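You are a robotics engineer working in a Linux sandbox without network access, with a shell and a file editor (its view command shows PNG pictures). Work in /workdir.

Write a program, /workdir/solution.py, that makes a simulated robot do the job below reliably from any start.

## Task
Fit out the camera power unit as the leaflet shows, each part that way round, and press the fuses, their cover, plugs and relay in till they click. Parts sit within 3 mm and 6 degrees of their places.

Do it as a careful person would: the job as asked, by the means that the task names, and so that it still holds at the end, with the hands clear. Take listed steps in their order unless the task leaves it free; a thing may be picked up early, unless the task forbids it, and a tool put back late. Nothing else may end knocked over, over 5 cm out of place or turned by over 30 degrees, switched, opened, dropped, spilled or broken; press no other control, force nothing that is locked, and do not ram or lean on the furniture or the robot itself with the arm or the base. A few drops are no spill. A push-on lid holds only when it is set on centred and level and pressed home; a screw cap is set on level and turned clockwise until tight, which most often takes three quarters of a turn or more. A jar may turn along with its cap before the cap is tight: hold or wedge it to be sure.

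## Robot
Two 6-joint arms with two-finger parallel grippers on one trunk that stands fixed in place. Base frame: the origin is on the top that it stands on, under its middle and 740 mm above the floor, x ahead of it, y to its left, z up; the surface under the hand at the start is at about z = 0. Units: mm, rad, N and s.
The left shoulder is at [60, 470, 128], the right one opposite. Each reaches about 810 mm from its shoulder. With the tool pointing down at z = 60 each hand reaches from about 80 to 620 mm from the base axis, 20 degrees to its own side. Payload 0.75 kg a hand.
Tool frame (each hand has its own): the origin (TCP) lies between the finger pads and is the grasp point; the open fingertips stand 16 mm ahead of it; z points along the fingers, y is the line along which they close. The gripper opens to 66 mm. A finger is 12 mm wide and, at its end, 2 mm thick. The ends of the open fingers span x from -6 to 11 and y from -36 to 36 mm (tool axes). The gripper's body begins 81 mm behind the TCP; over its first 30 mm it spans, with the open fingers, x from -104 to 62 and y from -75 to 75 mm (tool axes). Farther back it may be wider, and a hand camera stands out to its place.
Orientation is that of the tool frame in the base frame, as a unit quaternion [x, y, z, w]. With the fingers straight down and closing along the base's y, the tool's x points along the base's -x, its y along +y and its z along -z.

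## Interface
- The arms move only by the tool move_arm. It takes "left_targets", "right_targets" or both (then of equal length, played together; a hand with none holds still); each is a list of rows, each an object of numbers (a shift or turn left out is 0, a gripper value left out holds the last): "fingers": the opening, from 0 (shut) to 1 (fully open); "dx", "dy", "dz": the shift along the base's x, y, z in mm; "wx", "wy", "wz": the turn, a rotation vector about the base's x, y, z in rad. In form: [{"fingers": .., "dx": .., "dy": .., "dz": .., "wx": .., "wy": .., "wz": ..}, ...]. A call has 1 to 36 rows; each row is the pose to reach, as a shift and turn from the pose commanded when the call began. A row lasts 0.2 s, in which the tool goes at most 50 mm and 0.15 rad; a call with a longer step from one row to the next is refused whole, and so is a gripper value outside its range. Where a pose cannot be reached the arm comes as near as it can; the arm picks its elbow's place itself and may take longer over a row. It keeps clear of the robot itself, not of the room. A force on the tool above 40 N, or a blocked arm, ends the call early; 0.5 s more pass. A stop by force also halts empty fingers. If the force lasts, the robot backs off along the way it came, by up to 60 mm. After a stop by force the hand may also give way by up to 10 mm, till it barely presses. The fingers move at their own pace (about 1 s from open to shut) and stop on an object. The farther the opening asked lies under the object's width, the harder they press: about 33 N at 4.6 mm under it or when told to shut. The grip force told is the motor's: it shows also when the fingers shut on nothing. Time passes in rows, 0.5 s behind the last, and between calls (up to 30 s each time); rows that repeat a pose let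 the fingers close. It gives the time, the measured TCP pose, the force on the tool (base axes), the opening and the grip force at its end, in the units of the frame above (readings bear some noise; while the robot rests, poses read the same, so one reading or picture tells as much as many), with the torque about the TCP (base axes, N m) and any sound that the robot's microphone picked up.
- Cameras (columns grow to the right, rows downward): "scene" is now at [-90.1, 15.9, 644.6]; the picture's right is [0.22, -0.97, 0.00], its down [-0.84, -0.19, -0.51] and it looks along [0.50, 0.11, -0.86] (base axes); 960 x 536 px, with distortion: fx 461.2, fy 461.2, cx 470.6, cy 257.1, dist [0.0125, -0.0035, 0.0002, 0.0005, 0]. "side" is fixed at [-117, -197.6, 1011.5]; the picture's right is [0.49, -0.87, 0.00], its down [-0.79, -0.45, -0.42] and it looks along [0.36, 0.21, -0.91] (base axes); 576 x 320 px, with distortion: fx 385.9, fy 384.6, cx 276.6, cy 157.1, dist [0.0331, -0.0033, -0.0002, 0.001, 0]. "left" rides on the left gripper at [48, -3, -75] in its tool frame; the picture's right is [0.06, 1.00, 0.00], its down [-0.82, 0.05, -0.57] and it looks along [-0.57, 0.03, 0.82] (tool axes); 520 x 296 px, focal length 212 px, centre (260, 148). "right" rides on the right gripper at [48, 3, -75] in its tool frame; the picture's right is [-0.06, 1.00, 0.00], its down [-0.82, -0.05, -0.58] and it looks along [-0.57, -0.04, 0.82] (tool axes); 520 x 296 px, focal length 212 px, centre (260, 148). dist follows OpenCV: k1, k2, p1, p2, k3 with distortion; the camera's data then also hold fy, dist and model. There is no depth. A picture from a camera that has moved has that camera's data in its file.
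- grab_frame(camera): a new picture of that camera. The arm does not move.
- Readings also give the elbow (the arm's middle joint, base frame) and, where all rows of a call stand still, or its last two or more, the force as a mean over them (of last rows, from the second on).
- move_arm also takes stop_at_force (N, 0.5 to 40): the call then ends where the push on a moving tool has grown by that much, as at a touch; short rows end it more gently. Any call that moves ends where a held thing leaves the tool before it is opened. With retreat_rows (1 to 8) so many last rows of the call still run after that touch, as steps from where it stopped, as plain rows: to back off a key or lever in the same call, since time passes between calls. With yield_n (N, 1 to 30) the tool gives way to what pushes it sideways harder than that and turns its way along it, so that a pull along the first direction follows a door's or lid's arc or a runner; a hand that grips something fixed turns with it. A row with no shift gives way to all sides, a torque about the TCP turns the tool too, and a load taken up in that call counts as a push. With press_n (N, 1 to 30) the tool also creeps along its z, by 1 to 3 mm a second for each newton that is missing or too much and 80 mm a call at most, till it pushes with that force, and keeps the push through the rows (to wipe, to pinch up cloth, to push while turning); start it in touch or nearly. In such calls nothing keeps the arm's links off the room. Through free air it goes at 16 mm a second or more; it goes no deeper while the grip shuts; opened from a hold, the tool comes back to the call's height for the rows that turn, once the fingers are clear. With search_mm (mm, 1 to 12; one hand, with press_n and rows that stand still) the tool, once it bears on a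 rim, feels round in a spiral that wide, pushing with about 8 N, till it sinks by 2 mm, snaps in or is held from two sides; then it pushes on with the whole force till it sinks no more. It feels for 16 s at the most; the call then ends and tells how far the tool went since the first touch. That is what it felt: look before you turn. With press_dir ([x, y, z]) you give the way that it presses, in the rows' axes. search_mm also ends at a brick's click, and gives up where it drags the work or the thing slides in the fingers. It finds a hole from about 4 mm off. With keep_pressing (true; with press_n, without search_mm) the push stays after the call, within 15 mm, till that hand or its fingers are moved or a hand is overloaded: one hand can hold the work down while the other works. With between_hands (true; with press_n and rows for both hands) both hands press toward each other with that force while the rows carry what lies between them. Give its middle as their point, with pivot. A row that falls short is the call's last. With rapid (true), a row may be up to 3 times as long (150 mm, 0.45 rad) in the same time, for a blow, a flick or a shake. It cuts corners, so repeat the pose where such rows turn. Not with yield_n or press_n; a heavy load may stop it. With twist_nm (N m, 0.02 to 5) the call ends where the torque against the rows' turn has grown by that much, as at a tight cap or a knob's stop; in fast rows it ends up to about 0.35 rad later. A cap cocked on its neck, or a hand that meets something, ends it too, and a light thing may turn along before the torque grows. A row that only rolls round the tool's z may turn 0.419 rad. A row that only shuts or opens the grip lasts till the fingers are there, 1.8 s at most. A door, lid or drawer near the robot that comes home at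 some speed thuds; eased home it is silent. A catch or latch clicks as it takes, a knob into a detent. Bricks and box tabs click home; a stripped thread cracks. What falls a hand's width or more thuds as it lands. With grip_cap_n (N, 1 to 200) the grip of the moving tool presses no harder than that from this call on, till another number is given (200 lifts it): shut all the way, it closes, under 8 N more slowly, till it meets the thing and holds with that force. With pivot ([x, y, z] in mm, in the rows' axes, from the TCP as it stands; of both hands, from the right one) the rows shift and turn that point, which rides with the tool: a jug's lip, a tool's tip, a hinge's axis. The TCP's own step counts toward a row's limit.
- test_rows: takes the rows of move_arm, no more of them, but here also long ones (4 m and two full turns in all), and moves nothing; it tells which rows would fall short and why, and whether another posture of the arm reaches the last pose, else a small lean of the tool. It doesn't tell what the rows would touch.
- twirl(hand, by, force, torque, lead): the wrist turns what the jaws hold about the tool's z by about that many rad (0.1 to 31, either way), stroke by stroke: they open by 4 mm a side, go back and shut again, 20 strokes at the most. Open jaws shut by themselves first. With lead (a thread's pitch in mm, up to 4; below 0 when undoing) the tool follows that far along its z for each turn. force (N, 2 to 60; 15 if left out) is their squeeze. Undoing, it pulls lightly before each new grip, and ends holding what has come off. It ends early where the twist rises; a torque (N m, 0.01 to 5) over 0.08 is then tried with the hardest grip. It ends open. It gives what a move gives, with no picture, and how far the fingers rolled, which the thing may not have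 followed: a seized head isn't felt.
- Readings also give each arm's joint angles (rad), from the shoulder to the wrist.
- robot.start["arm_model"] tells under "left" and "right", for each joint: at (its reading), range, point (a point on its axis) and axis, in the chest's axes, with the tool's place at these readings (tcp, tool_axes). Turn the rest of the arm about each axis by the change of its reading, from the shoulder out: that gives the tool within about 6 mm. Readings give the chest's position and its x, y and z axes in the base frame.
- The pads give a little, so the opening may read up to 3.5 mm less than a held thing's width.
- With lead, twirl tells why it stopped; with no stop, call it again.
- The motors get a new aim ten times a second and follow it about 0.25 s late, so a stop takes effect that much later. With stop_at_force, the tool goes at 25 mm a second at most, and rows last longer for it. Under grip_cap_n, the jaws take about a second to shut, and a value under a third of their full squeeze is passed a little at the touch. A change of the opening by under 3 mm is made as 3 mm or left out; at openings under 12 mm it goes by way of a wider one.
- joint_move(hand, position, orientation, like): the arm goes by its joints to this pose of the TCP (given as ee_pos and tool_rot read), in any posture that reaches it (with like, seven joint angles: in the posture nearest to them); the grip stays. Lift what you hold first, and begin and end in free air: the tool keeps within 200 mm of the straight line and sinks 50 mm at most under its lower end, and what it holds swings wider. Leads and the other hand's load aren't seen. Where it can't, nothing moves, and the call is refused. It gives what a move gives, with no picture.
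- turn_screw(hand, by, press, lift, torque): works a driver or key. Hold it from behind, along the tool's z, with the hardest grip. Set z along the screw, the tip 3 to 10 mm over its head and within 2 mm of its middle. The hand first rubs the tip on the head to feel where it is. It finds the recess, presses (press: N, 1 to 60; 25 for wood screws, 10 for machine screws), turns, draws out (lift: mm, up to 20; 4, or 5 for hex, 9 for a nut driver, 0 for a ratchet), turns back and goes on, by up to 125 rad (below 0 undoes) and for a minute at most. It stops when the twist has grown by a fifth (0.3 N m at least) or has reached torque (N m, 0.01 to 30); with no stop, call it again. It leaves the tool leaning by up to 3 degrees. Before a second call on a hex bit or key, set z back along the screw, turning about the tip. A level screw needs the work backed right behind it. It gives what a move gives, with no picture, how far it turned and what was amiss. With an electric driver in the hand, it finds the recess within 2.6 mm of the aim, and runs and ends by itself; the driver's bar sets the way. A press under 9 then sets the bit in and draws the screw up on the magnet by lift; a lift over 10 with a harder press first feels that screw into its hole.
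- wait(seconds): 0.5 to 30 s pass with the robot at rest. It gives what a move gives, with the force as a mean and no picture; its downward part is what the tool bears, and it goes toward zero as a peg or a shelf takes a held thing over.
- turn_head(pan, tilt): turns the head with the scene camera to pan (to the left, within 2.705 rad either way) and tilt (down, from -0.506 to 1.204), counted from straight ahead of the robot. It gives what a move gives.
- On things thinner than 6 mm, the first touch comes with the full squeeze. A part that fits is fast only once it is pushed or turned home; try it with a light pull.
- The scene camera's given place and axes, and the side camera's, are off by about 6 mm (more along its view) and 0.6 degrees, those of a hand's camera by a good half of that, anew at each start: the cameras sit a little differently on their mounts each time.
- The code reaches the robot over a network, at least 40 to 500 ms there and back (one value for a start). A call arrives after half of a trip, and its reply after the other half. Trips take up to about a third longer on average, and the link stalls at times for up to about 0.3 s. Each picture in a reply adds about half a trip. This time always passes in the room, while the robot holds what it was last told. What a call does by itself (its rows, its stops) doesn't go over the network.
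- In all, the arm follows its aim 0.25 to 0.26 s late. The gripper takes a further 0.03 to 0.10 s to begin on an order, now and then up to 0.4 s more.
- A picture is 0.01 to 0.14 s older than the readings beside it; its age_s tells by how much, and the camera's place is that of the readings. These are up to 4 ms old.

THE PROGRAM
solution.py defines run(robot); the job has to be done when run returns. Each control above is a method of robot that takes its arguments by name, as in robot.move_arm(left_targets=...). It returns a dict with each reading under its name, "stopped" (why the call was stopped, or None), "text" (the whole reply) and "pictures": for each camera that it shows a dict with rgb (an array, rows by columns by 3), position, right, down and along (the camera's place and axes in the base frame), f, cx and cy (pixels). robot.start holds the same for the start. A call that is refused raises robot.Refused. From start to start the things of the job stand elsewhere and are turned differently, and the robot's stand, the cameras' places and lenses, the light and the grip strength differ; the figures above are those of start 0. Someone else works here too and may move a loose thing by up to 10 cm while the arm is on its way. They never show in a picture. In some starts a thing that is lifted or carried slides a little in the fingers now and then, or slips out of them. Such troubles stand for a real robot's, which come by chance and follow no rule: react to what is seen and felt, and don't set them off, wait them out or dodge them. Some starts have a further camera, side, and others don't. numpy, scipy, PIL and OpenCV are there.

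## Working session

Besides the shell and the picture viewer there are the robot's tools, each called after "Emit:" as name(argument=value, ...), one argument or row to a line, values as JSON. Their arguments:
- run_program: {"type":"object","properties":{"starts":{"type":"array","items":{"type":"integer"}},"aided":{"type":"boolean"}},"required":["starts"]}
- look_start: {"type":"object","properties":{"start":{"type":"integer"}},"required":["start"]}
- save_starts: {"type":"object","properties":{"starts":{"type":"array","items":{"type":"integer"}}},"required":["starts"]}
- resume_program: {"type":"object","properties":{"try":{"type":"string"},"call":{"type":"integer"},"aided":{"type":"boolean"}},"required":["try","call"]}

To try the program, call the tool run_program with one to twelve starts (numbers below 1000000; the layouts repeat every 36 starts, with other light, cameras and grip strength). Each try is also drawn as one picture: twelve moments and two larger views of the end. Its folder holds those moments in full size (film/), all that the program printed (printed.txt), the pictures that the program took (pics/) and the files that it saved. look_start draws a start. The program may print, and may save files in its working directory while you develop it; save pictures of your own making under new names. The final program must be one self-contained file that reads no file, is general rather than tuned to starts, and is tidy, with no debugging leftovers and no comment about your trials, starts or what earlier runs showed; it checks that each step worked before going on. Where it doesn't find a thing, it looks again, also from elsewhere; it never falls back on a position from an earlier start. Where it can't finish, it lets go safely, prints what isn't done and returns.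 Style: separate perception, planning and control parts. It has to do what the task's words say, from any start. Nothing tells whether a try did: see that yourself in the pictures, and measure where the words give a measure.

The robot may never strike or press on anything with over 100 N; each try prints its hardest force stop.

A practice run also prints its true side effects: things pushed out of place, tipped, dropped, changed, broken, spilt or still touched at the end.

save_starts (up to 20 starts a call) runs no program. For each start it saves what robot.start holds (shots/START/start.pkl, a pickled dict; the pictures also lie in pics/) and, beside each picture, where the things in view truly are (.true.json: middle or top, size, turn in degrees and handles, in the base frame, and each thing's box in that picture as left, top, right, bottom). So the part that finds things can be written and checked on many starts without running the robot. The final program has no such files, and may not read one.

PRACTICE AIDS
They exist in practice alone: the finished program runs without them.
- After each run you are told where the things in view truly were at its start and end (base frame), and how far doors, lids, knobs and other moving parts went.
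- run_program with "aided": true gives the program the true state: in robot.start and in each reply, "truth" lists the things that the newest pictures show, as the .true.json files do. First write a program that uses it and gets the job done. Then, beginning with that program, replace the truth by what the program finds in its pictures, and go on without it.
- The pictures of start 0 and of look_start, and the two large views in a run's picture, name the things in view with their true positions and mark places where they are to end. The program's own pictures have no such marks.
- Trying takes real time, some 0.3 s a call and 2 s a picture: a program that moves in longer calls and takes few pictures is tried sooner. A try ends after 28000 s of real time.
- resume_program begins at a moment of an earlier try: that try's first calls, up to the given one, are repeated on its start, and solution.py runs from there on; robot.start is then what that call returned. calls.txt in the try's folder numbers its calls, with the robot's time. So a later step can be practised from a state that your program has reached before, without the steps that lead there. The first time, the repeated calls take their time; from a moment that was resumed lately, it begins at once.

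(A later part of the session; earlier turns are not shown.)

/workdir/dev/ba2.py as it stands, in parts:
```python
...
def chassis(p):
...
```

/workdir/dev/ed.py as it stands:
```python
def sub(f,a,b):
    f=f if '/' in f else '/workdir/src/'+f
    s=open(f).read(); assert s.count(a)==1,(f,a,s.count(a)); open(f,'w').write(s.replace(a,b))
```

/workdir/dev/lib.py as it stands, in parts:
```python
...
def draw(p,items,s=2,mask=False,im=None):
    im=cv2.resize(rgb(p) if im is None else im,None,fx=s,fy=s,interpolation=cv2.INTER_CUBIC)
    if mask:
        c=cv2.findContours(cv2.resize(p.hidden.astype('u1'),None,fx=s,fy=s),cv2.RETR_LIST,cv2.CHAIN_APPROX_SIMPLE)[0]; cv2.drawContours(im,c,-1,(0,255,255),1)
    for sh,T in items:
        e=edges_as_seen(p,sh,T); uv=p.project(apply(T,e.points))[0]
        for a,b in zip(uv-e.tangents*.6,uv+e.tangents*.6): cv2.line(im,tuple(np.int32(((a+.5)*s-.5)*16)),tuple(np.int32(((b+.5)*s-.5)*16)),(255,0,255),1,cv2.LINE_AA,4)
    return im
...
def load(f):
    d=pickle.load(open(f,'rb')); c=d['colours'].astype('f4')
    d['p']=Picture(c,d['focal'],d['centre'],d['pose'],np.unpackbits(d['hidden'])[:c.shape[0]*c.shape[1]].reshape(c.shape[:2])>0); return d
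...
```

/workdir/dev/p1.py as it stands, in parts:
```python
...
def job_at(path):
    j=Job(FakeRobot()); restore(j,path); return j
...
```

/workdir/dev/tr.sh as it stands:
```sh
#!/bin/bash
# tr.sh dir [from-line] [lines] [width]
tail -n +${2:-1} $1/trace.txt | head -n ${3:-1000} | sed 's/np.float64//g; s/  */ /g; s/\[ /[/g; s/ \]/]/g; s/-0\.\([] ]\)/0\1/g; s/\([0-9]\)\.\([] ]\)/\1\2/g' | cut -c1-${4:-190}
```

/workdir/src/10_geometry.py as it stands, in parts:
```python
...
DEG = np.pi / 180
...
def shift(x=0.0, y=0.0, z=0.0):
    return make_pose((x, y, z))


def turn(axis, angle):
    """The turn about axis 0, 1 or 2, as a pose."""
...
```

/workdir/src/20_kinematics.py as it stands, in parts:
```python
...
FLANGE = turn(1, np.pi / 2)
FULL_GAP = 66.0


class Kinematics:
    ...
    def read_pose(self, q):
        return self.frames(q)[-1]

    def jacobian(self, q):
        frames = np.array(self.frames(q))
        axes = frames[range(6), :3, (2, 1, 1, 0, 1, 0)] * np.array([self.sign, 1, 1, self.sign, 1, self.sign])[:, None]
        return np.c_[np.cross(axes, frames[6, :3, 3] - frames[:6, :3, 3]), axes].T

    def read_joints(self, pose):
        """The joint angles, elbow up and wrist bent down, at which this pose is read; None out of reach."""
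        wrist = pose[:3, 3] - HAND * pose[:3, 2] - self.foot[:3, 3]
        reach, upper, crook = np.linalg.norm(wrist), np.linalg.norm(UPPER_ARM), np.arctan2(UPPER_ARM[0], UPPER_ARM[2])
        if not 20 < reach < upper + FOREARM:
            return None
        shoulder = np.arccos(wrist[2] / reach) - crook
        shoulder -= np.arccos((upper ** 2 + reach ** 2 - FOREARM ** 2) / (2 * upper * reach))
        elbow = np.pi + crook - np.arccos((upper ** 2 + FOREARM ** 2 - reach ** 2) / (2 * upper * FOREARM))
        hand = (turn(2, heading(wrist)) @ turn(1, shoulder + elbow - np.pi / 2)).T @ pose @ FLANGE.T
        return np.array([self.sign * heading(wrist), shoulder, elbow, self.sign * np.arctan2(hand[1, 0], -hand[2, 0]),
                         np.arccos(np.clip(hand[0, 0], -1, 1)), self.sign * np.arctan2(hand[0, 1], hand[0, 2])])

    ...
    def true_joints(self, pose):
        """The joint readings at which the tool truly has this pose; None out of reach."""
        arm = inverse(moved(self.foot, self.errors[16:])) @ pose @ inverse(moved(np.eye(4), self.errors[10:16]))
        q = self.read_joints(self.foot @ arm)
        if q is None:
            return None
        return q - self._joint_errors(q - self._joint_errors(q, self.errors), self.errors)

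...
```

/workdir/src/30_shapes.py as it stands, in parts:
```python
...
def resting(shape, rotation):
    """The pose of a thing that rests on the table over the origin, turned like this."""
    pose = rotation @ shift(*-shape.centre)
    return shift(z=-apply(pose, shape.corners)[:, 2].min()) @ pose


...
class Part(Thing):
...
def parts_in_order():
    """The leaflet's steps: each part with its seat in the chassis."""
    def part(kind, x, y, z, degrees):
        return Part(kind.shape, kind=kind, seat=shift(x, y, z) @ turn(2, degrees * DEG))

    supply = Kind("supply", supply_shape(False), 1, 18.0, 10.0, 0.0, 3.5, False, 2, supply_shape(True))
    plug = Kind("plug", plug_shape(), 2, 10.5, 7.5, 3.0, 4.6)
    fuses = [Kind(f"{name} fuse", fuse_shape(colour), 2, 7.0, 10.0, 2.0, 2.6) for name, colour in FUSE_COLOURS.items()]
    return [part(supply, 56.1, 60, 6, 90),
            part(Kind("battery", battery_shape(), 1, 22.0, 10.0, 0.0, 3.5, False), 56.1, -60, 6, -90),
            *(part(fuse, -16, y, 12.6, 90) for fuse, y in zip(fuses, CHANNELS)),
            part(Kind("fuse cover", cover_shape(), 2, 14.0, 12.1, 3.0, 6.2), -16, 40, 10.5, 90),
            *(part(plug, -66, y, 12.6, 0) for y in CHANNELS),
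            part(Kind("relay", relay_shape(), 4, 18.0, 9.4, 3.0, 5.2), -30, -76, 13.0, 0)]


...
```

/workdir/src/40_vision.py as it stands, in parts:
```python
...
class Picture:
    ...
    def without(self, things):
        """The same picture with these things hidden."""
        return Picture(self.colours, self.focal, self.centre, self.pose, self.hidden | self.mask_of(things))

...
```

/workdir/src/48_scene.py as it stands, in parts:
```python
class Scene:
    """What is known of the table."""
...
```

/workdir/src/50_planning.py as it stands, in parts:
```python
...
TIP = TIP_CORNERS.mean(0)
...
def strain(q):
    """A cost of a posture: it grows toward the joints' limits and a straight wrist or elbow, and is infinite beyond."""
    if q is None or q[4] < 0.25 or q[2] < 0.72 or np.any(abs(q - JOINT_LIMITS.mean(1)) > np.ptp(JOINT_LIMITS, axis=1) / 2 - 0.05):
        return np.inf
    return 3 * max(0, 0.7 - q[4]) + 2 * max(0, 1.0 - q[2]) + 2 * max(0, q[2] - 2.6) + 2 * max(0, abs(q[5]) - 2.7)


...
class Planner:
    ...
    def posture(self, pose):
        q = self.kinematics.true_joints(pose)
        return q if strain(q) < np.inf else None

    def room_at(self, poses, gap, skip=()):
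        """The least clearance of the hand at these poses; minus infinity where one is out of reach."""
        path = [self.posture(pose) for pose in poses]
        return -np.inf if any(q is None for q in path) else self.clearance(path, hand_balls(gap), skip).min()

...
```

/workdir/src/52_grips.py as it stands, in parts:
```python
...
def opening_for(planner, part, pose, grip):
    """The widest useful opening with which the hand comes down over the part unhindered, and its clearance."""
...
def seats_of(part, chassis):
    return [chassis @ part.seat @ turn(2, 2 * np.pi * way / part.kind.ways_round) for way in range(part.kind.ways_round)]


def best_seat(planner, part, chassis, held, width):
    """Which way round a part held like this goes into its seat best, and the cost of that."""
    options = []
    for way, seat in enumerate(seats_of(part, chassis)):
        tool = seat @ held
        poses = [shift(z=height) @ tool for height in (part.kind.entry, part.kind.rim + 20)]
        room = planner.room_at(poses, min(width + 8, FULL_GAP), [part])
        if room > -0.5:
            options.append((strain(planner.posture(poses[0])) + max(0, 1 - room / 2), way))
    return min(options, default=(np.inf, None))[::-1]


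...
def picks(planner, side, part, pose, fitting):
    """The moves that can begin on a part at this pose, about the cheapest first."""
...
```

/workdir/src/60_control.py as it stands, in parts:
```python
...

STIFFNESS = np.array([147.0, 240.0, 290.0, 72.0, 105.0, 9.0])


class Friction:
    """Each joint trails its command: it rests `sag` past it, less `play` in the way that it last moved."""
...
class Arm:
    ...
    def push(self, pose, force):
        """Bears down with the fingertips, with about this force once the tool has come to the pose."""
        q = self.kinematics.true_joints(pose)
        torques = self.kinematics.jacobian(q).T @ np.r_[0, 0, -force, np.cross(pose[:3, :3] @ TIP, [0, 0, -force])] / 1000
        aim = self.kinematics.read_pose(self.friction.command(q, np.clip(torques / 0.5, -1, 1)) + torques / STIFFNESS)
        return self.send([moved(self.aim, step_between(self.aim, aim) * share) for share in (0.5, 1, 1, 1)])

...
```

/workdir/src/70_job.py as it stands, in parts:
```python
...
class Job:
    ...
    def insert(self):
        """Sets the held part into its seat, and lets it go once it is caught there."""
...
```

```bash
cd /workdir && cat > dev/w2.py <<'E'
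import sys,glob,re,pickle; sys.path.insert(0,'dev')
from p1 import *
for r,n in [('028_start1',150),('028_start1',216),('028_start1',336),('028_start2',237),('028_start2',356),('028_start2',686),('028_start3',129),('028_start3',223),('028_start3',299),('028_start14',365)]:
    j=job_at('runs/%s/keep/state_%d.pkl'%(r,n)); h=j.hold; part=h.part; pl=j.cell.planners['left']
    print(r,n,part.kind.name)
    for seat in seats_of(part,j.scene.chassis.pose):
        tool=seat@h.tool; q=pl.kinematics.true_joints(tool)
        if q is None: print('  none'); continue
        J=pl.kinematics.jacobian(q); Jt=J[:3]+np.cross(J[3:].T,tool[:3,:3]@TIP).T; C=Jt@np.diag(1/STIFFNESS/1000)@Jt.T
        poses=[shift(z=height)@tool for height in (part.kind.entry,part.kind.rim+20)]
        print('  z',tool[:3,2].round(1),'q',q.round(2),'strain',round(strain(q),2),'room',round(pl.room_at(poses,27,[part]),1),'C',C[np.triu_indices(3)].round(2),'tau',(Jt.T@[0,0,-16]/1000).round(1))
E
python3 dev/w2.py
```

```text
028_start1 150 purple fuse
  z [-0.   0.6 -0.8] q [ 1.03  0.62  1.47 -0.26  1.7  -0.47] strain 0 room 3.0 C [ 1.21  0.36  0.17  0.94 -0.02  0.79] tau [ 0.   5.7  2.1  0.8 -2.1 -0. ]
  z [ 0.  -0.6 -0.8] q [0.48 0.07 2.38 1.21 0.67 1.13] strain 0.1 room 3.0 C [ 1.35  0.29  0.39  0.69 -0.37  0.86] tau [ 0.   5.5  4.2 -1.3 -1.1 -0. ]
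028_start1 216 pink fuse
  z [-0.  -0.7 -0.7] q [0.53 0.16 2.37 1.49 0.69 0.9 ] strain 0.04 room 1.9 C [ 1.41  0.35  0.37  0.71 -0.42  1.  ] tau [ 0.   5.9  4.2 -1.3 -1.7 -0. ]
  z [ 0.   0.7 -0.7] q [ 1.08  0.8   1.2  -0.3   1.9  -0.47] strain 0 room -1.1 C [ 1.25  0.43  0.15  0.83 -0.02  0.92] tau [ 0.   6.1  2.   0.9 -2.4 -0. ]
028_start1 336 red fuse
  z [ 0.  -0.6 -0.8] q [0.75 0.23 2.16 1.23 0.53 1.36] strain 0.5 room 2.8 C [ 1.65  0.42  0.38  0.76 -0.49  1.2 ] tau [ 0.   7.   4.9 -1.2 -0.6 -0. ]
  z [-0.   0.7 -0.8] q [ 1.12  0.98  0.79 -0.25  2.04 -0.49] strain 0.42 room 0.3 C [ 1.5   0.57  0.13  0.82 -0.06  1.1 ] tau [ 0.   7.1  2.6  0.8 -2.1 -0. ]
028_start2 237 pink fuse
  z [ 0.  -0.6 -0.8] q [0.28 0.   2.48 1.08 0.77 1.01] strain 0 room 3.5 C [ 1.26  0.22  0.38  0.63 -0.29  0.66] tau [ 0.   4.6  3.6 -1.3 -1.2 -0. ]
  z [-0.   0.6 -0.8] q [ 0.99  0.46  1.75 -0.37  1.54 -0.44] strain 0 room 1.6 C [1.06 0.2  0.21 0.97 0.01 0.66] tau [ 0.  5.  2.  1. -2.  0.]
028_start2 356 orange fuse
  z [ 0.  -0.7 -0.7] q [0.36 0.07 2.47 1.29 0.76 0.89] strain 0 room 3.4 C [ 1.31  0.24  0.37  0.63 -0.34  0.76] tau [ 0.   4.9  3.6 -1.3 -1.6 -0. ]
  z [-0.   0.7 -0.7] q [ 1.05  0.6   1.56 -0.38  1.68 -0.41] strain 0 room -0.9 C [1.12 0.28 0.19 0.9  0.01 0.76] tau [ 0.   5.4  1.9  1.1 -2.2  0. ]
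028_start2 686 red fuse
  z [ 0.  -0.7 -0.7] q [0.47 0.11 2.42 1.37 0.7  0.91] strain 0 room 1.7 C [ 1.36  0.27  0.37  0.66 -0.39  0.85] tau [ 0.   5.4  3.9 -1.3 -1.6 -0. ]
  z [-0.   0.7 -0.7] q [ 1.08  0.69  1.39 -0.36  1.77 -0.41] strain 0 room -0.8 C [ 1.21  0.35  0.18  0.87 -0.01  0.85] tau [ 0.   5.8  2.   1.1 -2.3  0. ]
028_start3 129 purple fuse
  z [ 0.  -0.7 -0.7] q [0.43 0.1  2.44 1.47 0.72 0.9 ] strain 0 room 3.2 C [ 1.33  0.33  0.38  0.68 -0.38  0.91] tau [ 0.   5.5  4.  -1.3 -1.7 -0. ]
  z [-0.   0.7 -0.7] q [ 1.06  0.68  1.4  -0.28  1.77 -0.39] strain 0 room -0.2 C [ 1.21  0.36  0.15  0.87 -0.01  0.81] tau [ 0.   5.7  2.   0.8 -2.3 -0. ]
028_start3 223 pink fuse
  z [ 0.  -0.7 -0.7] q [0.55 0.13 2.37 1.5  0.65 0.98] strain 0.15 room 3.2 C [ 1.4   0.36  0.37  0.72 -0.42  1.02] tau [ 0.   6.   4.4 -1.3 -1.6 -0. ]
  z [-0.   0.7 -0.7] q [ 1.08  0.76  1.23 -0.26  1.85 -0.4 ] strain 0 room -1.5 C [ 1.31  0.43  0.15  0.85 -0.03  0.9 ] tau [ 0.   6.2  2.2  0.8 -2.2 -0. ]
028_start3 299 orange fuse
  z [ 0.  -0.7 -0.7] q [0.67 0.16 2.26 1.36 0.56 1.22] strain 0.43 room 2.0 C [ 1.51  0.4   0.37  0.75 -0.46  1.11] tau [ 0.   6.5  4.8 -1.2 -1.  -0. ]
  z [-0.   0.7 -0.8] q [ 1.11  0.83  1.07 -0.22  1.87 -0.4 ] strain 0 room 0.0 C [ 1.45  0.5   0.15  0.87 -0.06  0.99] tau [ 0.   6.7  2.5  0.7 -2.1 -0. ]
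028_start14 365 red fuse
  z [-0.  -0.7 -0.8] q [0.77 0.24 2.13 1.17 0.57 1.36] strain 0.39 room 4.0 C [ 1.69  0.38  0.37  0.74 -0.49  1.2 ] tau [ 0.   6.9  4.9 -1.2 -0.6  0. ]
  z [ 0.   0.7 -0.8] q [ 1.14  1.    0.73 -0.31  2.09 -0.49] strain 0.55 room -inf C [ 1.49  0.57  0.13  0.79 -0.04  1.13] tau [ 0.   7.1  2.6  0.9 -2.1 -0. ]
```

```bash
cd /workdir && for r in runs/028_start{1,2,3,4,14,7}; do echo == $r; dev/tr.sh $r 1 3000 170 | grep 'inspect.* fuse \[' | grep -v cover | cut -d' ' -f3,6- | sed 's/ fuse//; s/ev \[[^]]*\]//' | paste -sd'|' | fold -w 3000; done
```

```text
== runs/028_start1
167 purple [-0.2 0.4 3 0.4 -0.3 -0.8]  TRUE [0 0 0.9] y-91 t2|177 purple [-0.1 0.3 1 -0.6 0.3 -0.5]  TRUE [0 0 -1.1] y-91 t1|234 pink [-0.2 -0.5 5.3 -1.4 -0.3 0.3]  TRUE [0 1 1.9] y91 t4|243 pink [-0.1 0 2.7 0.5 0.1 0.6]  TRUE [0 0 0.9] y91 t2|299 orange [-0.3 0.7 3.5 -0.5 1.1 0.1]  TRUE [0 0 -0.1] y-90 t2|309 orange [-0.5 0.8 3.4 -1.9 0.2 0.3]  TRUE [0 0 -1.1] y-90 t0|319 orange [-0.3 0.3 2.1 -1.5 0.1 -0.1]  TRUE [0 0 -1.1] y-90 t0|354 red [-0.5 -0.3 3.8 -0.4 0.1 -2.5]  TRUE [0 0 2.9] y85 t2|366 red [-0.2 -0.6 3.9 0 0.9 -2.4]  TRUE [0 0 1.9] y86 t0|379 red [-0.2 -0.6 3.3 -0.6 0.7 -1.8]  TRUE [0 0 1.9] y86 t0|412 red [-0.3 0.9 3.5 -2 -0.4 -0.2]  TRUE [0 0 -0.1] y90 t1|422 red [-0.4 0.2 1.6 -1.1 -0.2 -0.4]  TRUE [0 0 -1.1] y90 t0|428 purple [-0.1 0.2 0.9 1.2 0.4 -0.6]  TRUE [0 0 -0.1] y-91 t0|430 pink [-0.1 0 2.7 0.9 0.2 1]  TRUE [0 0 0.9] y91 t1|432 orange [-0.2 0.2 1.8 2.2 0.1 0.3]  TRUE [0 0 -0.1] y-90 t0|434 red [-0.1 -0.2 1 0.6 0.2 -0.1]  TRUE [0 0 -1.1] y90 t0
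== runs/028_start2
178 purple [0.1 0.4 1.6 -1.5 -0.1 0.4]  TRUE [0 0 -0.1] y-90 t2|188 purple [0 -0.5 -1 -1.4 0.2 0]  TRUE [0 0 -0.1] y-90 t1|329 pink [-0.2 0.3 3.1 -1.2 0.5 0.3]  TRUE [0 1 0.9] y90 t5|339 pink [-0.2 0.1 2.3 1.2 0.2 -0.2]  TRUE [0 0 -0.1] y90 t3|136 [-0.1 -0.2 5.9 -1.8 -0.4 -0.3]  TRUE [0 1 1.9] y90 t7|137 [-0.3 -0.1 2 1.4 0.6 0.1]  TRUE [0 0 -0.1] y90 t2|152 [-0.3 0.3 5.6 -1.8 0.4 0.4]  TRUE [0 1 2.9] y90 t7|153 [-0.1 -0.2 3.4 -1.2 -0.1 0.2]  TRUE [0 1 0.9] y90 t4|154 [-0.2 0 1.4 0.7 0.3 0.3]  TRUE [0 1 -0.1] y90 t2|157 [-0.1 -0.3 1.4 0.8 0 -0.6]  TRUE [0 0 -0.1] y-91 t0|158 [-0.2 0.4 1.9 3.3 0.4 0.2]  TRUE [0 0 -0.1] y90 t0|159 [-0.3 0.3 1.3 1.8 0.5 0.2]  TRUE [0 0 -0.1] y90 t1|160 [-0.2 0 1.5 0.7 0.3 0.5]  TRUE [0 1 -0.1] y90 t2
== runs/028_start3
150 purple [-0.3 0.9 1.4 -1.5 -0.2 0]  TRUE [0 1 0.9] y90 t6|160 purple [-0.3 0.2 0.7 -2 0.4 0.2]  TRUE [0 1 -0.1] y90 t5|244 pink [-0.1 0.8 4.1 -2.2 -0.6 0]  TRUE [0 1 2.9] y90 t7|254 pink [-0.3 0.7 0.1 -0.1 0.4 0.5]  TRUE [0 0 -0.1] y90 t4|319 orange [-0.4 0.8 4.3 -2.3 -0.1 1.4]  TRUE [0 1 2.9] y92 t7|329 orange [-0.1 0.4 0.4 -0.8 -0.3 0.5]  TRUE [0 1 -0.1] y91 t4|395 red [-0.4 0 1 -1.5 0.8 0.2]  TRUE [0 0 0.9] y-90 t2|405 red [-0.3 0 0.6 -1.6 -0.1 0.1]  TRUE [0 0 -0.1] y-90 t1|411 purple [-0.2 0.3 -0.1 -0.5 0.1 -0.5]  TRUE [0 0 -0.1] y90 t2|413 pink [-0.3 0.8 -0.5 0.8 0.5 0.3]  TRUE [0 0 -0.1] y90 t2|415 orange [-0.1 0.2 1.1 -0.1 0.1 0.5]  TRUE [0 0 -0.1] y91 t3|417 red [-0.3 0.3 0.1 1.1 0.3 0.1]  TRUE [0 0 -0.1] y-90 t1
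== runs/028_start4
126 purple [-0.3 0.5 0.6 1.5 0.1 -0.6]  TRUE [0 0 -0.1] y-91 t1|136 purple [-0.3 0.1 -0.4 -0.2 0.2 0.1]  TRUE [0 0 -0.1] y-91 t2|203 pink [-0.3 0.6 0.5 -2.6 0.1 0.3]  TRUE [0 1 0.9] y90 t6|213 pink [-0.1 0.4 -0.4 -1.9 0 0]  TRUE [0 0 -0.1] y90 t5|267 orange [-0.2 -0.4 0.9 0 0.2 -0.3]  TRUE [0 0 0.9] y-90 t1|277 orange [-0.2 -0.2 -1.1 -0.2 0.2 -0.4]  TRUE [0 0 -0.1] y-90 t1|367 red [-0.9 1 2.4 0.3 0.8 -0.2]  TRUE [0 0 -0.1] y-90 t1|377 red [-0.2 -0.3 -0.7 -0.4 0.1 0.2]  TRUE [0 0 -0.1] y-90 t1|383 purple [-0.3 0.1 -1.2 -0.9 0.5 -0.8]  TRUE [0 0 -0.1] y-91 t1|385 pink [-0.3 0.4 -0.2 -0.2 0.2 -0.2]  TRUE [0 0 -0.1] y90 t2|387 orange [-0.3 0.7 -1.3 0.8 -0.2 0.2]  TRUE [0 0 -0.1] y-90 t1|389 red [-0.2 0 -0.4 -0.1 0.6 0.1]  TRUE [0 0 -0.1] y-90 t1
== runs/028_start14
177 purple [0 0.5 0.8 2.1 0.1 -0.6]  TRUE [0 0 -0.1] y-90 t2|187 purple [-0.1 -0.2 -1.7 0.2 0.3 -0.1]  TRUE [0 0 -0.1] y-90 t1|246 pink [-0.1 0.4 0.7 2.7 0 -0.3]  TRUE [0 0 -0.1] y-90 t2|256 pink [0.1 0 -1.1 1.2 -0.2 -0.5]  TRUE [0 0 -0.1] y-91 t0|313 orange [-0.2 -0.1 1.8 -0.2 0.5 -0.5]  TRUE [0 0 0.9] y-90 t1|323 orange [0 -0.1 -0.9 0.2 -0.2 0.2]  TRUE [0 0 -0.1] y-90 t1|384 red [-0.2 0.4 3.5 -3.4 0.1 0.3]  TRUE [0 1 2.9] y90 t7|394 red [-0.1 -0.1 0.8 -3.2 0.1 0.2]  TRUE [0 1 -0.1] y90 t6|400 purple [0 -0.1 -0.9 -1 0.2 -0.3]  TRUE [0 0 -0.1] y-90 t0|402 pink [-0.2 0.8 -0.5 2.1 0.5 -0.4]  TRUE [0 0 -0.1] y-91 t0|404 orange [-0.3 0.7 -0.8 1.6 0 -0.2]  TRUE [0 0 -0.1] y-90 t1|406 red [-0.2 1.6 0 0.8 0.4 0]  TRUE [0 1 -0.1] y90 t6
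== runs/028_start7
180 purple [-0.1 0.4 1.1 0 0.2 -0.1]  TRUE [0 0 0.9] y-90 t1|190 purple [-0.1 -0.6 -2.1 -0.5 0.1 -0.2]  TRUE [0 0 -0.1] y-90 t1|253 pink [-0.1 0 4.7 -3.3 0 -0.3]  TRUE [0 1 1.9] y90 t7|262 pink [-0.2 0.3 1.6 -1.1 0.2 -0.3]  TRUE [0 1 -0.1] y90 t4|366 orange [-0.1 -0.3 5.7 -3.1 -0.3 -0.3]  TRUE [0 1 2.9] y90 t7|375 orange [-0.2 -0.1 2.7 -1 0.1 0.2]  TRUE [0 1 0.9] y90 t3|437 red [-0.4 0.7 2.2 0.1 0.6 0]  TRUE [0 0 0.9] y-90 t1|447 red [-0.7 0.1 0.5 -1 1 -0.4]  TRUE [0 0 -0.1] y-90 t1|453 purple [-0.1 0.3 0 1 0.1 -1.1]  TRUE [0 0 -0.1] y-91 t0|455 pink [-0.1 0.2 1.5 0.2 0 0]  TRUE [0 0 0.9] y90 t2|457 orange [-0.2 0 2.1 -0.9 0 0.4]  TRUE [0 1 0.9] y91 t2|459 red [-0.3 0.2 -0.5 -0.2 0.2 0]  TRUE [0 0 -0.1] y-90 t1
```

```bash
cd /workdir && cat dev/ed.py && cat > /tmp/ed1.py <<'E'
import sys; sys.path.insert(0,'dev')
from ed import sub
sub('60_control.py','''STIFFNESS = np.array([147.0, 240.0, 290.0, 72.0, 105.0, 9.0])


''','')
sub('20_kinematics.py','''FULL_GAP = 66.0
''','''STIFFNESS = np.array([147.0, 240.0, 290.0, 72.0, 105.0, 9.0])
FULL_GAP = 66.0
''')
sub('20_kinematics.py','''    def read_joints(self, pose):''','''    def push_slopes(self, q, point):
        """How far a point of the tool moves with each joint; turned over, the joints' torques for a force there."""
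        slopes = self.jacobian(q)
        return slopes[:3] + np.cross(slopes[3:].T, self.read_pose(q)[:3, :3] @ point).T

    def read_joints(self, pose):''')
sub('60_control.py','''        torques = self.kinematics.jacobian(q).T @ np.r_[0, 0, -force, np.cross(pose[:3, :3] @ TIP, [0, 0, -force])] / 1000
''','''        torques = -force * self.kinematics.push_slopes(q, TIP)[2] / 1000
''')
sub('52_grips.py','''    """Which way round a part held like this goes into its seat best, and the cost of that."""''','''    """Which way round a part held like this goes into its seat best, and the cost of that.

    A thin part is rocked where the arm gives way across it under the push.
    """''')
sub('52_grips.py','''            options.append((strain(planner.posture(poses[0])) + max(0, 1 - room / 2), way))''','''            q = planner.posture(poses[0])
            slopes = planner.kinematics.push_slopes(q, TIP)
            give = abs(seat[:3, 0] @ slopes @ (slopes[2] / STIFFNESS)) / 1000
            options.append((strain(q) + max(0, 1 - room / 2) + 7 * give * part.kind.thin, way))''')
sub('30_shapes.py','2, 7.0, 10.0, 2.0, 2.6)','2, 7.0, 10.0, 3.0, 5.5)')
E
python3 /tmp/ed1.py; cat dev/feas.py; cat > dev/w3.py <<'E'
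from p1 import *
j=job_at('runs/028_start2/keep/state_237.pkl'); pl=j.cell.planners['left']; part=j.scene.parts[3]
for z in (0,0.6):
  for yaw in (0,60,120,180,240,300):
    pose=shift(160,40,z)@turn(2,yaw*DEG)@resting(part.shape,turn(1,np.pi/2))
    print(z,yaw,[(round(m.cost,2),round(m.grip.cost,1),np.round(opening_for(pl,part,pose,m.grip)[1],1)) for m in picks(pl,'left',part,pose,True)][:3])
E
python3 dev/w3.py
```

```text
def sub(f,a,b):
    f=f if '/' in f else '/workdir/src/'+f
    s=open(f).read(); assert s.count(a)==1,(f,a,s.count(a)); open(f,'w').write(s.replace(a,b))
"""feas.py seed starts... : offline planning of whole layouts from truth"""
from lib import *
from truthlib import things as TT
NM={'supply':'supply module','battery':'backup battery','plug':'output plug','relay':'blue relay'}
VERBOSE[0]=False
def world(s,rng):
    T=TT(s); sc=Scene(); left=list(T); miss=[]
    g=lambda n: next((t for t in T if t['name']==n),None)
    ch=g('power unit chassis'); c=ch['centre'] if ch else [313,200] ; sc.chassis.pose=shift(c[0],c[1])
    t=g('fuse stand')
    if t: sc.scenery.append(Thing(STAND,shift(*t['centre'][:2])@turn(2,t['yaw']*DEG+np.pi/2),0))
    t=g('leaflet'); sc.scenery.append(Thing(LEAFLET,(shift(*t['centre'][:2])@turn(2,t['yaw']*DEG+np.pi/2)@shift(-96) if t else shift(c[0]+220,c[1]+30))@LEAFLET_LEAN,6))
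    sc.scenery.append(Thing(Shape(box(0,0,170,160,0,8,WOOD)+box(0,0,148,138,8,32,WOOD)),shift(c[0]+25,c[1]-520),2))
    sc.scenery.append(Thing(Shape(box(300,50,1500,100,0,900,WHITE)),shift(0,c[1]+485),8))
    for p in sc.parts:
        t=next((t for t in left if t['name']==NM.get(p.kind.name,p.kind.name)),None)
        if t is None: miss.append(p.kind.name); continue
        left.remove(t); R=turn(2,t['yaw']*DEG)@(turn(1,t['tilt']*DEG) if p.kind.small else np.eye(4))
        if p.kind.name=='plug': R=turn(2,t['yaw']*DEG)@turn(0,t['tilt']*DEG)@turn(2,np.pi/2)
        p.pose=shift(*t['centre'])@R@shift(*-p.shape.centre); p.doubt=2
        if t['tilt'] in (0,90) and t['centre'][2]<p.shape.size.min()/2+1.5: p.pose=shift(z=-apply(p.pose,p.shape.corners)[:,2].min())@p.pose
    pl={}
    for side in ('left','right'):
        k=Kinematics(side); k.errors=k.USUAL_ERRORS+np.r_[rng.normal(size=6)*[.015,.015,.015,.04,.03,.04],np.zeros(16)]; pl[side]=Planner(k,sc)
    return sc,pl,miss
def play(s,seed):
    sc,pl,miss=world(s,np.random.default_rng(seed*100+s)); out=[]; ch=sc.chassis.pose
    for p in sc.parts:
        if p.pose is not None:
            p.doubt=0; note=''; at=p.centre
            for k in range(4):
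                m=next_move(pl,['left','right'],p,ch)
                if m is None: note+=' NONE'; break
                P=pl[m.side]; vs=[v for f in (0,35) for v in P.views(p.centre,(145 if p.kind.small else 205)+f,skip=[p])] or P.views(p.centre,(215 if p.kind.small else 275),(-25,0,25,45),8.,[p])
                spread=min((a.toward@b.toward for a in vs for b in vs),default=9)
                note+=' %s%.1f'%(m.side[0],m.cost)+(' NOVIEW' if not vs else ' NARROW' if spread>.93 else '')
                if vs and P.route(vs[0].q,shift(z=m.grip.depth+14)@p.pose@m.grip.pose,hand_balls(66),5,34) is None: note+=' NOROUTE'
                if m.place is None: break
                p.pose=m.place
            else: note+=' LOOP'
            if any(x.isupper() for x in note) or k>1 or m.cost>3.5: out.append('%s(%d %d)%s'%(p.kind.name[:4],*at[:2],note))
        p.pose=ch@p.seat; p.doubt=0; p.seated=True
    print(s,ch[:2,3],'miss',len(miss),'|'.join(out),flush=True)
if __name__=='__main__':
    for s in map(int,sys.argv[2:]): play(s,int(sys.argv[1]))
0 0 [(np.float64(0.6), np.float64(0.6), np.float64(1.5)), (np.float64(2.6), np.float64(2.6), np.float64(1.5))]
0 60 [(np.float64(7.42), np.float64(0.0), np.float64(-2.2)), (np.float64(1.05), np.float64(0.6), np.float64(1.3)), (np.float64(9.42), np.float64(2.0), np.float64(-2.2))]
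0 120 [(np.float64(0.8), np.float64(0.0), np.float64(1.5)), (np.float64(1.78), np.float64(0.6), np.float64(1.5)), (np.float64(2.81), np.float64(2.0), np.float64(1.5))]
0 180 []
0 240 [(np.float64(6.25), np.float64(0.0), np.float64(-1.5)), (np.float64(0.68), np.float64(0.6), np.float64(1.5)), (np.float64(6.33), np.float64(2.0), np.float64(-0.5))]
0 300 []
0.6 0 [(np.float64(0.6), np.float64(0.6), np.float64(1.5)), (np.float64(2.6), np.float64(2.6), np.float64(1.5))]
0.6 60 [(np.float64(7.42), np.float64(0.0), np.float64(-2.2)), (np.float64(0.69), np.float64(0.6), np.float64(1.5)), (np.float64(9.42), np.float64(2.0), np.float64(-2.2))]
0.6 120 [(np.float64(0.8), np.float64(0.0), np.float64(1.5)), (np.float64(1.78), np.float64(0.6), np.float64(1.5)), (np.float64(2.81), np.float64(2.0), np.float64(1.5))]
0.6 180 []
0.6 240 [(np.float64(5.62), np.float64(0.0), np.float64(-1.1)), (np.float64(0.68), np.float64(0.6), np.float64(1.5)), (np.float64(5.5), np.float64(2.0), np.float64(-0.1))]
0.6 300 []
```

```bash
cd /workdir && dev/tr.sh runs/028_start11 1 3000 150 | grep -v 'chassis \|spotted' | sed -n 14,42p; echo; dev/tr.sh runs/028_start13 1 3000 150 | grep -v 'chassis ' | sed -n 1,16p; cat dev/sv.py; cat dev/kv.py
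```

```text
 111 44 8 off seat [-0.9 -3.1 27.2 -0.4 -0.3 -0.2] [-9.8 11.3 0.3] TRUE [-1.1 -3.1 27.2] y-90 t0
 113 46 8 held 51.7 [0 0 0 -0.1 0.1 -0.1] ev 0.61
 113 46 9 off seat [-0.2 1.2 15.3 -0.2 0.4 0.2] [1.7 -2.2 4.7] TRUE [-0.1 0.9 15.2] y-90 t0
 116 50 9 lined up 10.5 [-0.4 0.9 11.3 0.2 0.1 -0.3]
 120 55 9 lowered -2.0 [0.6 -0.7 -0.1 -0.3 0 0] [-1.5 -0.2 3.6]
 121 56 9 held 51.7 [0 0.1 0 -0.2 0.1 0] ev 0.61
 121 56 10 off seat [0.5 -0.1 0.5 -0.2 0 0.2] [-1.5 -0.2 3.6] TRUE [-0.1 -0.1 0.2] y-90 t0
 129 61 10 inspect supply [0.1 -0.5 0 0 0.7 0.3] ev [71 71 71 0] TRUE [-0.1 -0.1 0.2] y-90 t0
 129 61 11 CHECKPOINT 61 fit battery
 147 69 12 located battery left score 0.64 lead 0.24 tint 0.62 0.62 87 [130.4 156.7 25.9] [0 0 1] was [131.3 158.4 26.1]
 147 69 14 pick battery left cost 0.0 gap 57.1 depth 22.0 width 43.1 [0 0 -1] 
 149 71 14 above 0.62 [0.1 0 0 0.2 -0.2 0] ev 0.72
 151 74 15 down -0.7 [-0.1 0.6 -0.6 -0.1 0 0] [0.9 -0.5 5.7]
 152 75 15 shut 42.7 [0.1 0.9 -1.8 0.2 0.1 0]
 154 77 15 held 42.7 [-0.9 0 -0.8 0 0.1 -0.1] ev 0.68
 156 78 16 TEXT stopped in row 14 (left hand): the held thing left the tool
 156 78 16 TROUBLE the arm was stopped on its way
 170 85 17 CHECKPOINT 85 fit battery
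 186 91 18 located battery left score 0.3 lead 0.06 tint 0.57 0.42 62 [143.5 107.9 17.8] [0 0 1] was [135.8 108 26.1]
 192 94 18 located battery left score 0.32 lead 0.04 tint 0.61 0.46 104 [143.7 107.9 17.8] [0 0 1] was [135.8 108 26.1]
 192 94 21 neighbour 0.95 618 [0.7 -0.1 -0.9 0.2 -0.2 0.1]
 192 94 21 pick battery left cost 0.0 gap 57.1 depth 22.0 width 43.1 [0 0 -1] 
 196 96 21 above 0.51 [0.3 0.6 -0.2 0 -0.3 0.2] ev 0.41
 198 98 22 TEXT stopped in row 6 (left hand): the force on the tool passed its limit at 40 N (the readings are from after the stop)
 198 98 22 TROUBLE the hand met something on its way down
 208 103 23 CHECKPOINT 103 fit battery
 227 109 24 located battery left score 0.3 lead 0.03 tint 0.58 0.45 66 [143.7 106.4 17.9] [0 0 1] was [135.8 106.1 26.1]
 234 112 24 located battery left score 0.32 lead 0.04 tint 0.6 0.47 106 [143.7 106.4 17.7] [0 0 1] was [135.8 106.1 26.1]
 234 112 27 neighbour 0.96 600 [-0.1 -0.1 -0.1 0.1 0 0]

 0 0 0 CHECKPOINT 0 fit supply
 18 6 1 spotted batt 86 (260 299) fuse 85 (403 376) supp 32 (337 -68) rela 93 (362 273) plug 93 (430 4) red 92 (208 -136) purp 91 (147 -240) plug 90 (
 58 27 1 calibration 42 [1.2 0.7 0.5 0.8 1.1 0.6 0.9 1.3 1.2 0.8]
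 58 27 1 calibrated left [4.7 -0.3 0 0 0 0]
 75 27 2 spotted fuse 85 (408 376) batt 85 (266 298) supp 34 (341 -71) rela 93 (368 272) plug 92 (434 3) red 91 (210 -137) purp 91 (150 -239) plug 89 
 84 31 2 located supply left score 0.11 lead 0.04 tint 0.38 0.1 23 [366.6 -107.9 -2.9] [0 0 1] was [341.6 -71.1 16.8]
 87 33 2 located supply left score 0.06 lead 0.05 tint 0.38 0.12 42 [366.9 -104.5 -8.6] [0 0 1] was [341.6 -71.1 16.8]
 87 33 5 TROUBLE it is not where it seemed to be
 97 36 6 spotted fuse 85 (408 376) batt 85 (266 298) rela 93 (368 272) plug 92 (435 3) red 92 (210 -137) purp 91 (149 -240) plug 90 (149 10) plug 83 (
 97 36 6 CHECKPOINT 36 fit supply
 106 38 7 spotted batt 85 (266 298) fuse 85 (408 376) rela 93 (368 272) plug 92 (434 3) red 92 (210 -137) purp 91 (149 -240) plug 90 (149 10) plug 84 
 112 40 8 spotted
 142 62 8 calibration 42 [1.1 1.4 10.2 1.1 1.5 0.9]
 144 62 8 calibration 9 [1.3 1.1 1.8 0.6 1.1 3 0.7 0.9 1 2.4]
 144 62 8 calibrated right [9 13.4 0 0 0 0]
 149 64 9 spotted
"""sv.py run/keep/NNN... : redo a survey offline and draw it"""
from p1 import *
def show(run,n=None):
    f=sorted(glob.glob(run+'/keep/*survey*'))[n if n is not None else 1]; p=load(f)['p']; sc=Scene(); sc.update(p); ov=Overview(p.without(sc.fixtures))
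    im=rgb(Picture(p.sample(ov.pixels),1,0,None)).copy(); im[~ov.seen]//=2
    for t in sc.things():
        for l,h in (zip(t.shape.low,t.shape.high) if t in sc.clutter or len(t.shape.low)<7 else [t.shape.bounds]):
            c=apply(t.pose,corners_of(np.array([l,h]))); cv2.polylines(im,[cv2.convexHull(((c[:,:2]-GROUND[0,0,:2])/CELL)[:,::-1].round().astype('i4'))],True,((0,255,255) if h[2]>100 else (0,0,255)) if t in sc.clutter else (255,0,0))
    return im[::-1,::-1].copy()
if __name__=='__main__':
    ims=[show('runs/'+a.split(':')[0],int(a.split(':')[1]) if ':' in a else None) for a in sys.argv[1:]]
    mont(ims,2,1,False,labels=sys.argv[1:])
"""kv.py run-dir span(0=whole) cols overlay numbers..."""
from lib import *
S=shapes(); run=sys.argv[1]; span=float(sys.argv[2]); ims=[]; lab=[]
for n in sys.argv[5:]:
    for f in sorted(glob.glob(f'{run}/keep/{int(n):03d}_*' if n.isdigit() else f'{run}/keep/*{n}*')):
        d=load(f); it=[(S[k],T) for k,T in d['items'] if T is not None]; ov=it if sys.argv[4]=='1' else []
        if span: ims.append(zoomed(d['p'],apply(it[0][1],it[0][0].centre),span,ov,120))
        else: ims.append(draw(d['p'],ov,1.5 if int(sys.argv[3])<3 else 1)[::-1,::-1].copy())
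        lab.append(os.path.basename(f)[:-4])
mont(ims,int(sys.argv[3]),1,False,labels=lab)
```

```bash
cd /workdir && cat > dev/w4.py <<'E'
from p1 import *
f=sorted(glob.glob('runs/028_start13/keep/*survey*'))[1]; p=load(f)['p']; sc=Scene(); q=p.without(sc.fixtures)
a=draw(q,[],1,True); cv2.imwrite('view/a.png',cv2.resize(a[150:536,0:520],None,fx=2,fy=2,interpolation=cv2.INTER_CUBIC))
E
python3 dev/w4.py
```

```text
(no output)
```

View /workdir/view/a.png

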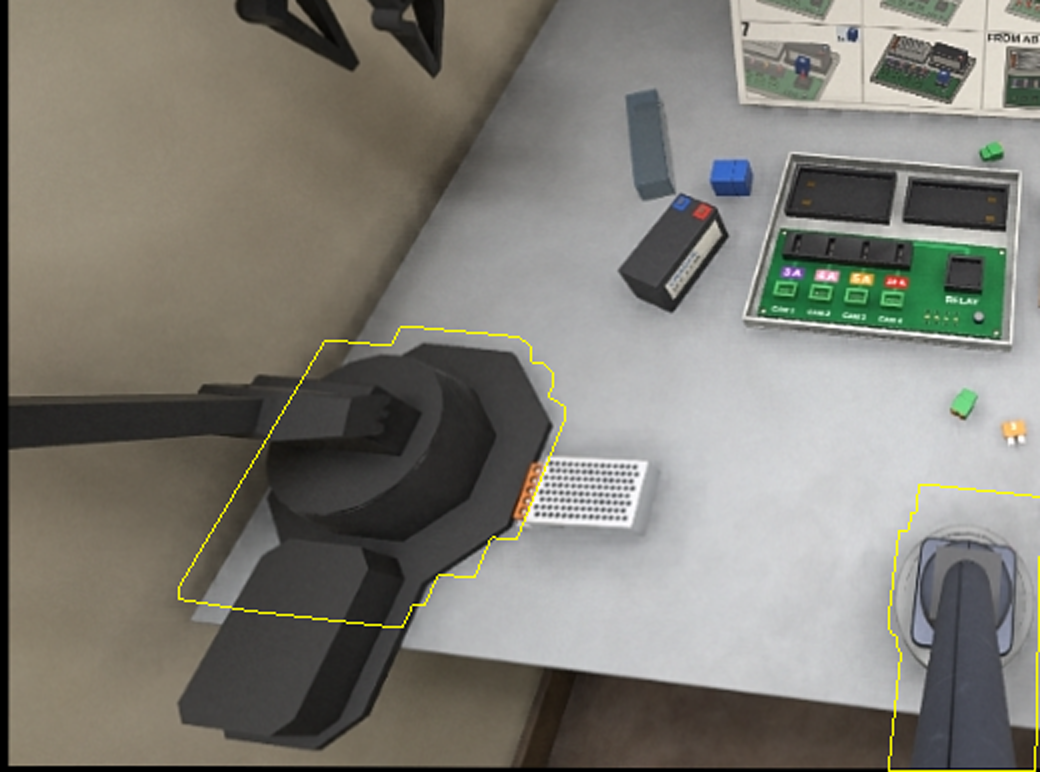

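```bash
cd /workdir && ls runs/028_start1/keep | grep cover | tr '\n' ' '; python3 dev/kv.py runs/028_start1 170 4 0 look_fuse_cover above_fuse_cover inspect_fuse_cover
```

```text
094_look_fuse_cover.pkl 095_look_fuse_cover.pkl 096_above_fuse_cover.pkl 097_held_fuse_cover.pkl 098_held_fuse_cover.pkl 099_held_fuse_cover.pkl 100_held_fuse_cover.pkl 101_inspect_fuse_cover.pkl 102_inspect_fuse_cover.pkl 189_inspect_fuse_cover.pkl 
```

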